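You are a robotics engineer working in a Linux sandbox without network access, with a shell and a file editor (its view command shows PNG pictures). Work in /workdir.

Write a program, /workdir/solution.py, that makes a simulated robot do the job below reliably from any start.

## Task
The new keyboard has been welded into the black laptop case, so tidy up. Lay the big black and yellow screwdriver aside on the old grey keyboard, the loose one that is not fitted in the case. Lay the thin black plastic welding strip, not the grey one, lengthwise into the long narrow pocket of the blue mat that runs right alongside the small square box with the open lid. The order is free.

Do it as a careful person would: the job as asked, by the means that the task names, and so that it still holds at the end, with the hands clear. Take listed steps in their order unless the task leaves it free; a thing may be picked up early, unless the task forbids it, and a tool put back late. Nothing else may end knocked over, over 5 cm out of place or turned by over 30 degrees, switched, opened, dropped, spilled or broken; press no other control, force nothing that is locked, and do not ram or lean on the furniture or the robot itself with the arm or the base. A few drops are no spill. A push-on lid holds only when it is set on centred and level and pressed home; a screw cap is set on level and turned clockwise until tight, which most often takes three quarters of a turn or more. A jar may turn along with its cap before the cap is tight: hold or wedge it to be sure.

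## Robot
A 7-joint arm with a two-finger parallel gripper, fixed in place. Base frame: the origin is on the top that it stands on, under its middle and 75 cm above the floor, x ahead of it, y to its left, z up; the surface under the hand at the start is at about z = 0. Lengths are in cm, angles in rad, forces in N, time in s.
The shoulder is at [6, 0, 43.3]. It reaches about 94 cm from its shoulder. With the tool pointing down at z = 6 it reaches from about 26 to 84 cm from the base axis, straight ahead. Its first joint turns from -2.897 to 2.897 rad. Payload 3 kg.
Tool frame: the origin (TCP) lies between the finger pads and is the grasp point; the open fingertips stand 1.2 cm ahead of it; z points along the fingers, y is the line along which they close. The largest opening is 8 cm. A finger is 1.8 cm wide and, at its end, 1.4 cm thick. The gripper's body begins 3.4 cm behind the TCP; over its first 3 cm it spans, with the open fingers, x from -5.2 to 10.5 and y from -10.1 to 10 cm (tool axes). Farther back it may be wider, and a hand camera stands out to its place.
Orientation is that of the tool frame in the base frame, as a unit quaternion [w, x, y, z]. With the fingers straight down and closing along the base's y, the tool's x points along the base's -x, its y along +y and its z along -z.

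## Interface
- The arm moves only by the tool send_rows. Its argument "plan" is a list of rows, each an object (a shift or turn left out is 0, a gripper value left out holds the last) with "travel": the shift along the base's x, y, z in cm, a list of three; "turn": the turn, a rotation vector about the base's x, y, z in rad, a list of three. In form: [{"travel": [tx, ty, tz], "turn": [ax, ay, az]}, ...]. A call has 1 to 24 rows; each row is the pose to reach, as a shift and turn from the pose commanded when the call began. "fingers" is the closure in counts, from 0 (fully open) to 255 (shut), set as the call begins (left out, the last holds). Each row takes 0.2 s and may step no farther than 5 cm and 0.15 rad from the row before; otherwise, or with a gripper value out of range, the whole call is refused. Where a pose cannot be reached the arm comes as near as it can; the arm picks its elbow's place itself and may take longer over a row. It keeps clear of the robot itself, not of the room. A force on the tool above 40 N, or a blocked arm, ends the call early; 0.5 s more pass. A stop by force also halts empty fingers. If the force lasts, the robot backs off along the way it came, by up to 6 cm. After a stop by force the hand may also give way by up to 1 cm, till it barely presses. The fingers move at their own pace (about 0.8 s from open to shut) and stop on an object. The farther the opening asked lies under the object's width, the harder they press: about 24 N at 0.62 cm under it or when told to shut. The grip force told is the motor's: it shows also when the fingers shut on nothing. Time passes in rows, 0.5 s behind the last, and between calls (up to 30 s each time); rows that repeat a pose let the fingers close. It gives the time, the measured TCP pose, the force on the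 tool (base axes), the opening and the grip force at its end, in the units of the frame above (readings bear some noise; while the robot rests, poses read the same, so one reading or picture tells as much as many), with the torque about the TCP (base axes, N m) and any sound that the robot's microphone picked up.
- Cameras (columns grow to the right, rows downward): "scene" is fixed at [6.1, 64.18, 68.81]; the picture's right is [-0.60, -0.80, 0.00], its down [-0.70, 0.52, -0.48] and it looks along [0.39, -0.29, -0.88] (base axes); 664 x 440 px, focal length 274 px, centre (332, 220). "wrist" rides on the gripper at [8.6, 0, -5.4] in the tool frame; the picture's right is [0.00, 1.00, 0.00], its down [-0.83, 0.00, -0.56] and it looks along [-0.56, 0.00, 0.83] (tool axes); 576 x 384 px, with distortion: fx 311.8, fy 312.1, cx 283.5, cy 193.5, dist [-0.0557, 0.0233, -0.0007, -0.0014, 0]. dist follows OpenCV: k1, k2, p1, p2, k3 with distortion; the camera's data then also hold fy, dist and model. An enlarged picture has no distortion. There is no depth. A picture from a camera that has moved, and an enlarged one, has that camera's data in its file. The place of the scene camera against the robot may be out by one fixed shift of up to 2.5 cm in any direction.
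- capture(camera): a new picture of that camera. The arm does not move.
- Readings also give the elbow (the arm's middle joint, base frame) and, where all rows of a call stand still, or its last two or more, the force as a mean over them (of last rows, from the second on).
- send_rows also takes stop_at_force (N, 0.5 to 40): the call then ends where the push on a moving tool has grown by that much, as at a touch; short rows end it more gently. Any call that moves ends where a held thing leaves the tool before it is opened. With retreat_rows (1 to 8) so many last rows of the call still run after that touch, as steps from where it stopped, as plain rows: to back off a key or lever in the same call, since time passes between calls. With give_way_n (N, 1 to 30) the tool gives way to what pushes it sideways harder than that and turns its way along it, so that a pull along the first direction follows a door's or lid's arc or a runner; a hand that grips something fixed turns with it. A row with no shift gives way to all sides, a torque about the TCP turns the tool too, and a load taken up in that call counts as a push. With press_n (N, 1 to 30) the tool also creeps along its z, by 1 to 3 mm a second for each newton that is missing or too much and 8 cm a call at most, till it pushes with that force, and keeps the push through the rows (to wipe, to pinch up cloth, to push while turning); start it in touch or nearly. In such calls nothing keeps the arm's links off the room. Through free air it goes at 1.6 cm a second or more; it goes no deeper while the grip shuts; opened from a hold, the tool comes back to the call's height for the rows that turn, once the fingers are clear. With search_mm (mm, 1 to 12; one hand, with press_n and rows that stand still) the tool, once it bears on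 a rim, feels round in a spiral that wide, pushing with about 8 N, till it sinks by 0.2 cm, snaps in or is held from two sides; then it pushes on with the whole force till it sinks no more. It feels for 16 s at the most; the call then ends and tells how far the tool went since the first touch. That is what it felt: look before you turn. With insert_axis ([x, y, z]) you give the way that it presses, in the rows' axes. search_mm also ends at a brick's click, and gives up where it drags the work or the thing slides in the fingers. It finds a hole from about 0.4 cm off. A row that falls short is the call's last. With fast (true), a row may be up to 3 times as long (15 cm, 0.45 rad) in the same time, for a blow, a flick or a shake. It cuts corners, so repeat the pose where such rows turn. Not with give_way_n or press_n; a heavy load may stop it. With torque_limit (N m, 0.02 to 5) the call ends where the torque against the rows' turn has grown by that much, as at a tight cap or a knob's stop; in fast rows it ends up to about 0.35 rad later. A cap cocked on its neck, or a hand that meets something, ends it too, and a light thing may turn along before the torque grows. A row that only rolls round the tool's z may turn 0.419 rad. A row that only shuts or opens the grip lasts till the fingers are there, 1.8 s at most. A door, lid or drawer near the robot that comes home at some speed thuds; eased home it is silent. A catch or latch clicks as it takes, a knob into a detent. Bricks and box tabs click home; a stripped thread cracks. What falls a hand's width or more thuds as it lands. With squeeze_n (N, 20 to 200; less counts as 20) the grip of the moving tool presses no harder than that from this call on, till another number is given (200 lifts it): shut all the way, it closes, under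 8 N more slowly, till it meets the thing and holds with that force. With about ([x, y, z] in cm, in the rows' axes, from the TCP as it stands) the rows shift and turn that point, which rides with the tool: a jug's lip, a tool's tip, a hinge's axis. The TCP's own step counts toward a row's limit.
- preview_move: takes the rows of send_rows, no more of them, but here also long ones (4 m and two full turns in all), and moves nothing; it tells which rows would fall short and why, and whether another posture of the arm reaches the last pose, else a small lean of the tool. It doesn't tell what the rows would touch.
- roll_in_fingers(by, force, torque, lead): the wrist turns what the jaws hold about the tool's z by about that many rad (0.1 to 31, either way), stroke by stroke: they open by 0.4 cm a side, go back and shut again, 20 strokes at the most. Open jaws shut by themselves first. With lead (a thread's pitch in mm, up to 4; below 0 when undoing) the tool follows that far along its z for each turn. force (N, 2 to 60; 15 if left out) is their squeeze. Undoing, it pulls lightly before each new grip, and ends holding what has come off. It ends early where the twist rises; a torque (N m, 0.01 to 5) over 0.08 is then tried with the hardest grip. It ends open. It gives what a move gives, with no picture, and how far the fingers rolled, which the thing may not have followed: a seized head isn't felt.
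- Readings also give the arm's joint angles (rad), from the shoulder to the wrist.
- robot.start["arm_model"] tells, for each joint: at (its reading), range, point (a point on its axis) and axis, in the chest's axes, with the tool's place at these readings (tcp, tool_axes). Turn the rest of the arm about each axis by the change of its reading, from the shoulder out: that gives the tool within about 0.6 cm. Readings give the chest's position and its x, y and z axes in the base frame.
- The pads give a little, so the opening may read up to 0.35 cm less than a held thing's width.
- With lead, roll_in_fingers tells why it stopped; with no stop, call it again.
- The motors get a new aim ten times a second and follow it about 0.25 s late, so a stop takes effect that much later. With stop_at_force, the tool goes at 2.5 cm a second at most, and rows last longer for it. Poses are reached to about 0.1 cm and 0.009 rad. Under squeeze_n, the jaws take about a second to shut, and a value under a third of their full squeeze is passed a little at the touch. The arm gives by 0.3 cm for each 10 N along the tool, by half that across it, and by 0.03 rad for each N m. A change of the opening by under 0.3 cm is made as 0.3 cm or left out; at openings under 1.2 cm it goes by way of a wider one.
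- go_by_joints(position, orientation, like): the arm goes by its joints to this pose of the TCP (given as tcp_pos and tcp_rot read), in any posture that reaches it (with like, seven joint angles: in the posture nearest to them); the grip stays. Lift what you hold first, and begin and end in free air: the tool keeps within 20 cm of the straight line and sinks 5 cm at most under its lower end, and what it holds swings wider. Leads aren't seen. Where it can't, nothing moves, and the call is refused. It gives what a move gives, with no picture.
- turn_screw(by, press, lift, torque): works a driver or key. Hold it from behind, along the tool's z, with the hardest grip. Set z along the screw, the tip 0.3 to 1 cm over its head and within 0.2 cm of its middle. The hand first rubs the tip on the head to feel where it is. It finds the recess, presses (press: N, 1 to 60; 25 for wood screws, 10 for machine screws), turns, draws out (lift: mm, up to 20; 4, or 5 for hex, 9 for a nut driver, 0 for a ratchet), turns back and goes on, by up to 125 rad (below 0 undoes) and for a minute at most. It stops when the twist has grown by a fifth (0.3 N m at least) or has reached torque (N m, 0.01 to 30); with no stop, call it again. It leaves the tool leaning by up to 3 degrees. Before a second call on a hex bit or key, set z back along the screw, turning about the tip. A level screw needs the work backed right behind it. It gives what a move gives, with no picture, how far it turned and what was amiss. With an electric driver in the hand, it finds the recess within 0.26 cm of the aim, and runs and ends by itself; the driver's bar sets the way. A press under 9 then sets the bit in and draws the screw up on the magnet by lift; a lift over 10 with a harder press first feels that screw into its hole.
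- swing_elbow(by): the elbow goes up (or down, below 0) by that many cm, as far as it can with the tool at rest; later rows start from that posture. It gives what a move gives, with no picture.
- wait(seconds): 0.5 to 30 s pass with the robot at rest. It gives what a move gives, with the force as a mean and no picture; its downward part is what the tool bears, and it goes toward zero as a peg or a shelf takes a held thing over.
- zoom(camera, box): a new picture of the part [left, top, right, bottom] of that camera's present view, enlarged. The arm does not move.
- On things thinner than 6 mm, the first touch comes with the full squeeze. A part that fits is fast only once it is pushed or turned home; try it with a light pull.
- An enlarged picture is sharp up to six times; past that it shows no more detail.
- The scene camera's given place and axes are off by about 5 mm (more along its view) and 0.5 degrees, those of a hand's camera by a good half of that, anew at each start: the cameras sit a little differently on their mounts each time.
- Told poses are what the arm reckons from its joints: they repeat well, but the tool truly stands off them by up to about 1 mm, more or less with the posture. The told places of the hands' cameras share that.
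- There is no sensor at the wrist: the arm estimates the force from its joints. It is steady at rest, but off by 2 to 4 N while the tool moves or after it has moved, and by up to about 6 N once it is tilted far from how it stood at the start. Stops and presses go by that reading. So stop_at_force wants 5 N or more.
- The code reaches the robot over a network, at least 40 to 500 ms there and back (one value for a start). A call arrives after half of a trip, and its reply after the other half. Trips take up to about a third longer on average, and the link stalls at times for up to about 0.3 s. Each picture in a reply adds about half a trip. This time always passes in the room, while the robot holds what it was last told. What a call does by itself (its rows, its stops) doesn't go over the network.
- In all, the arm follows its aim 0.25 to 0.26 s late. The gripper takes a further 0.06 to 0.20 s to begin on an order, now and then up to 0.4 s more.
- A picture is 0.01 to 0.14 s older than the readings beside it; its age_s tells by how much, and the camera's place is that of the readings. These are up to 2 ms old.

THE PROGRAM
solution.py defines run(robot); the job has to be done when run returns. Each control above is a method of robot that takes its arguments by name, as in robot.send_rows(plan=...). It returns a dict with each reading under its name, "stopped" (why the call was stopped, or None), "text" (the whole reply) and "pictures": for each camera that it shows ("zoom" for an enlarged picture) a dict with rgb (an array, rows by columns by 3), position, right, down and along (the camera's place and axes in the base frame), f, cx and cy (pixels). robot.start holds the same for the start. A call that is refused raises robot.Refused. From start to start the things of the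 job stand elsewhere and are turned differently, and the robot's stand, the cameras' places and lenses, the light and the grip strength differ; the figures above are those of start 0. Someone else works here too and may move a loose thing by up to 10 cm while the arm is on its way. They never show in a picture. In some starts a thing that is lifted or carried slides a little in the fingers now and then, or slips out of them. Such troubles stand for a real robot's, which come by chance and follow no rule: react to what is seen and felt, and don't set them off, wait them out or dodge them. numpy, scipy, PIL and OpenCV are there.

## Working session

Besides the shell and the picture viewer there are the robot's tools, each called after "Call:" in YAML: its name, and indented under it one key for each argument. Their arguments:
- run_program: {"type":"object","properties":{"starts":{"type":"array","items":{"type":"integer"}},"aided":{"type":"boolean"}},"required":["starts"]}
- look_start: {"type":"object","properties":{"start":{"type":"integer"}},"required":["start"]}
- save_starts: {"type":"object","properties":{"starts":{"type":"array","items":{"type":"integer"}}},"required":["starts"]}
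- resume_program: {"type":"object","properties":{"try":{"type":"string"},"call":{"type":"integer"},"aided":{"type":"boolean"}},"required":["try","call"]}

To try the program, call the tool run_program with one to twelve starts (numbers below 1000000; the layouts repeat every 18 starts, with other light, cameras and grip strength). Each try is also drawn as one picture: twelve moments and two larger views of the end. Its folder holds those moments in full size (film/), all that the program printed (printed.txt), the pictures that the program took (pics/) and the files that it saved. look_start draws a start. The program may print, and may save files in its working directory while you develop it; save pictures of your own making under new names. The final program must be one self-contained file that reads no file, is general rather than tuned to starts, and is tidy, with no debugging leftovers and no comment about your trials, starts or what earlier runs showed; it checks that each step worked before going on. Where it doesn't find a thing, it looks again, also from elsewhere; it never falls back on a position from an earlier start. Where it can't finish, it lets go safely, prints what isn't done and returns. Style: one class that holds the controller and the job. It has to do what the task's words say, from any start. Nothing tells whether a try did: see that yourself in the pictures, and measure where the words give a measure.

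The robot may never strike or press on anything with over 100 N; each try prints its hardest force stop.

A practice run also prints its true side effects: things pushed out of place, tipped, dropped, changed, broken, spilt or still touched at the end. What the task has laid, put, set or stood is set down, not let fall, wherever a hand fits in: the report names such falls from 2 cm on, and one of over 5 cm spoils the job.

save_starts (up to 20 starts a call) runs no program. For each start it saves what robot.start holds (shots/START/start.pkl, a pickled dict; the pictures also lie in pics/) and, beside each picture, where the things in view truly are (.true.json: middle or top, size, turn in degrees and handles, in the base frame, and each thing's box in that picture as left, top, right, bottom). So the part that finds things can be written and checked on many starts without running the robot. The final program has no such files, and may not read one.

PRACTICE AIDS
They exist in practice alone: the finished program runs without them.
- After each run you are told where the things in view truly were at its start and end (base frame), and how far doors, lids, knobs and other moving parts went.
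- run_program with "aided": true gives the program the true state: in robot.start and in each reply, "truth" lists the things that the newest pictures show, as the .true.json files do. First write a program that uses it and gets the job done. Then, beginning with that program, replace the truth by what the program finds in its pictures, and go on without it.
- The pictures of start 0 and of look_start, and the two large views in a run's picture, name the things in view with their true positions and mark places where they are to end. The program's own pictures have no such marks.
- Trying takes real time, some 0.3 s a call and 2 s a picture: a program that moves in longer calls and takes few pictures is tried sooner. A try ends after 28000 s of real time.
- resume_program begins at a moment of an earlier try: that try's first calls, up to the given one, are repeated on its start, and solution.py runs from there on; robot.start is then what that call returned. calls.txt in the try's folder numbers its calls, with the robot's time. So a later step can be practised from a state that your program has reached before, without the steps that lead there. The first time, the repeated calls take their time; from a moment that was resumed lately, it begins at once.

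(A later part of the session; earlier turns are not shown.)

View /workdir/pics/a.png

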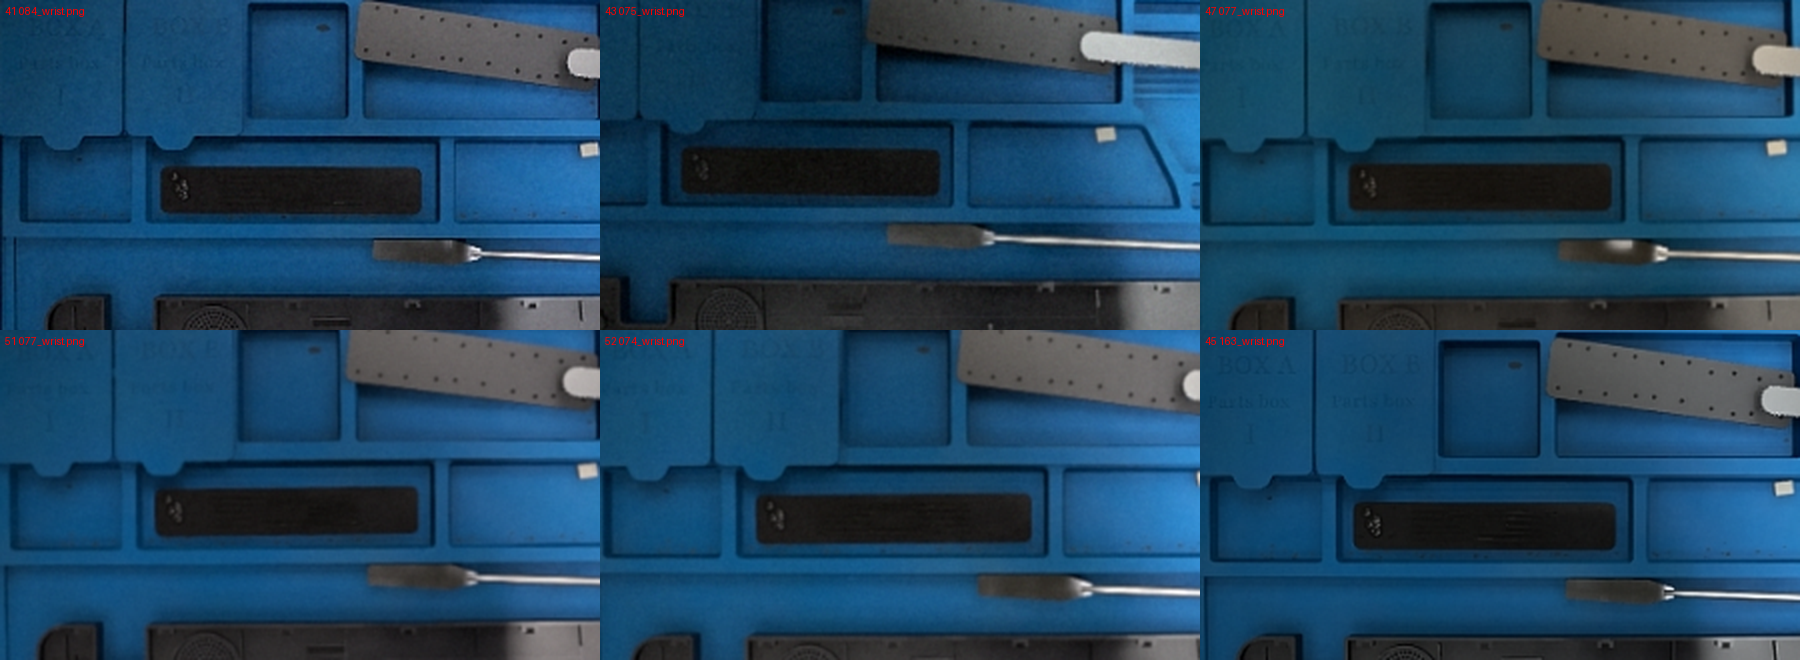

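View /workdir/pics/b.png

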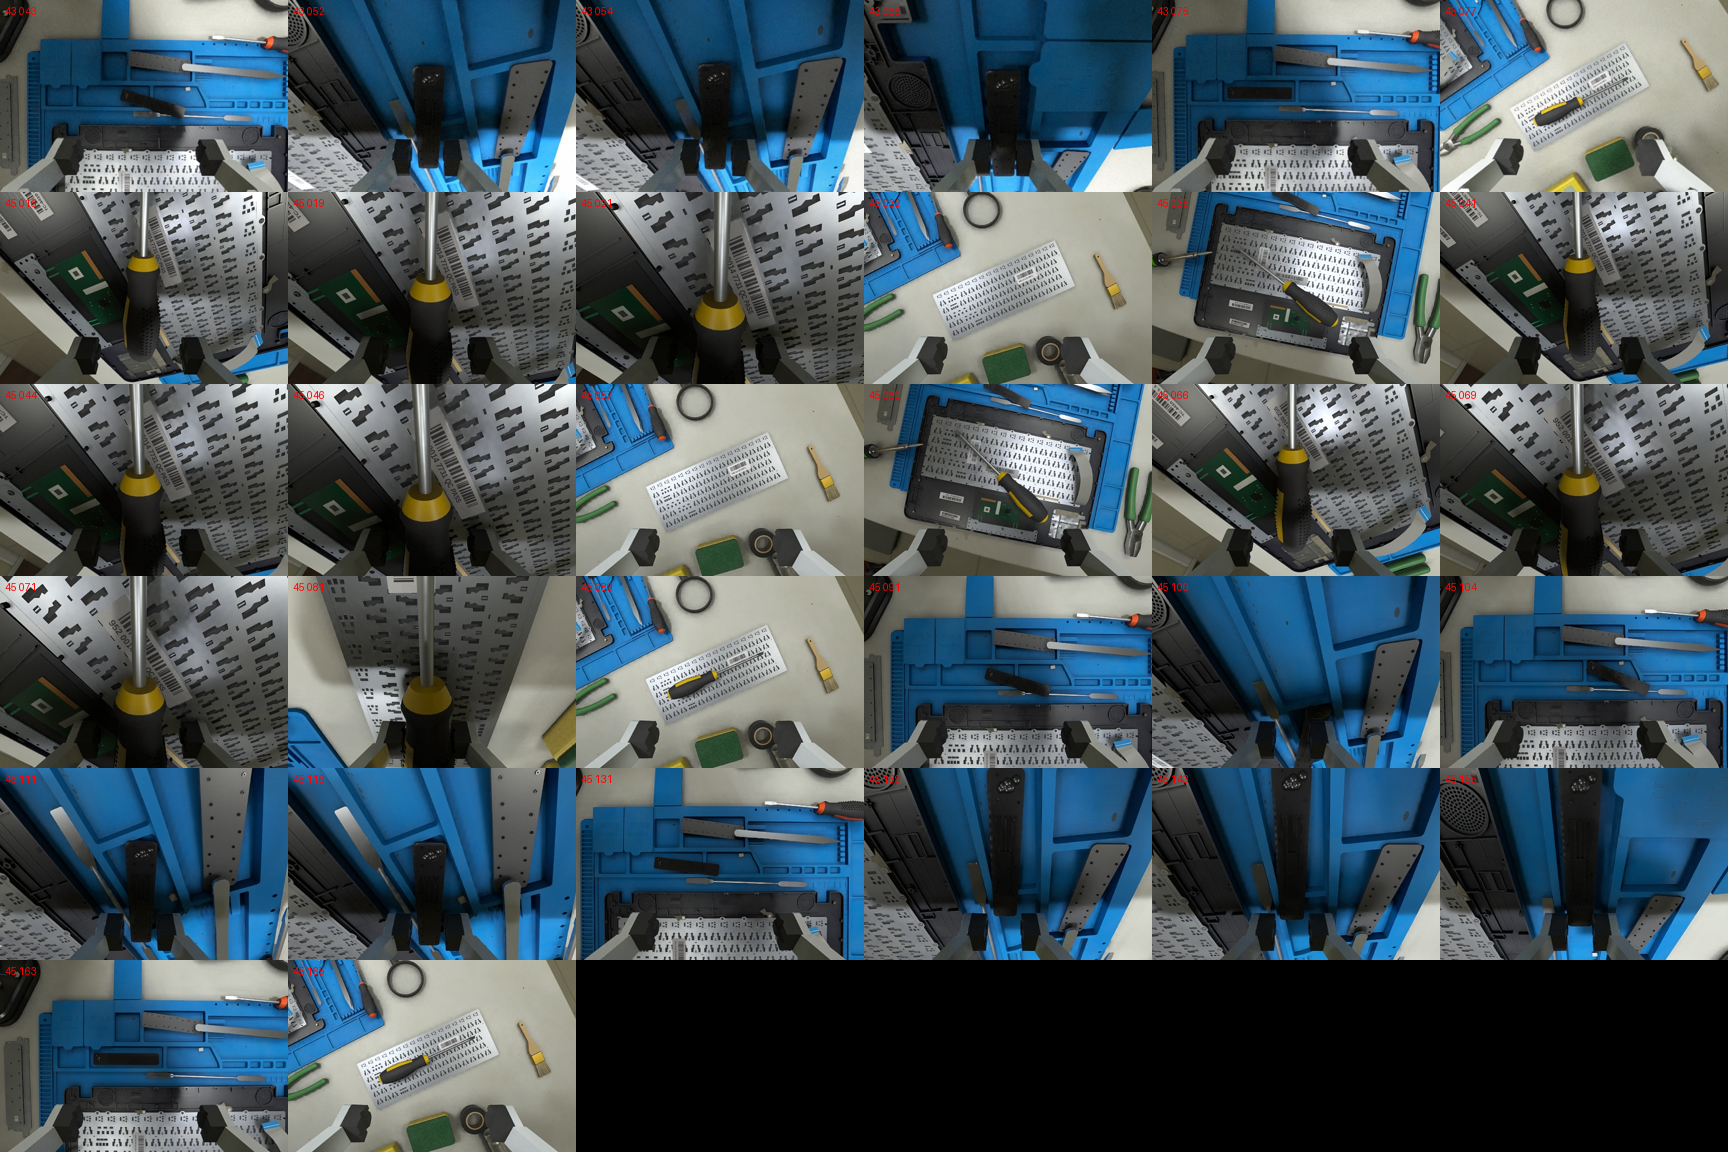

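```bash
cd /workdir; md5sum solution.py; grep -nE "^(import|from|class|def) " solution.py; grep -nE "open\(|pickle|truth|Dev" solution.py; tail -42 solution.py
```

```text
ec213ee357eda25ccb6f5489a53b1608  solution.py
5:import itertools
6:import math
8:import cv2
9:import numpy as np
10:from scipy import ndimage
11:from scipy.optimize import least_squares
12:from scipy.spatial.transform import Rotation
15:class TidyBench:
1000:def run(robot):
                break
            start = self.hand_on_mat()[0]
        self.rise(8, 1.0)

    # ------------------------------------------------------------------ the job

    def attempt(self, is_done, do):
        """Works at one step until a fresh look shows it done; False if it never does."""
        for tries_left in range(self.ATTEMPTS, -1, -1):
            try:
                if self.mat is None:
                    self.find_mat()
                if is_done():
                    return True
                if tries_left:
                    do()
            except (RuntimeError, ValueError, self.robot.Refused) as trouble:
                print(f"Trouble: {trouble}")
                self.recover()
        return False

    def recover(self):
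        for _ in range(3):
            try:
                return self.let_go()
            except (RuntimeError, self.robot.Refused) as trouble:
                print(f"Trouble in letting go: {trouble}")

    def run(self):
        """Does both steps, and looks at the first once more at the end."""
        driver = "the screwdriver on the loose keyboard", self.driver_is_laid, self.lay_driver
        strip = "the black strip in the long pocket", self.strip_is_laid, self.lay_strip
        done = {}
        for name, is_done, do in (driver, strip, driver):
            done[name] = self.attempt(is_done, do)
        self.recover()
        for name, finished in done.items():
            print(f"{'Done' if finished else 'Not done'}: {name}")


def run(robot):
    TidyBench(robot).run()
```

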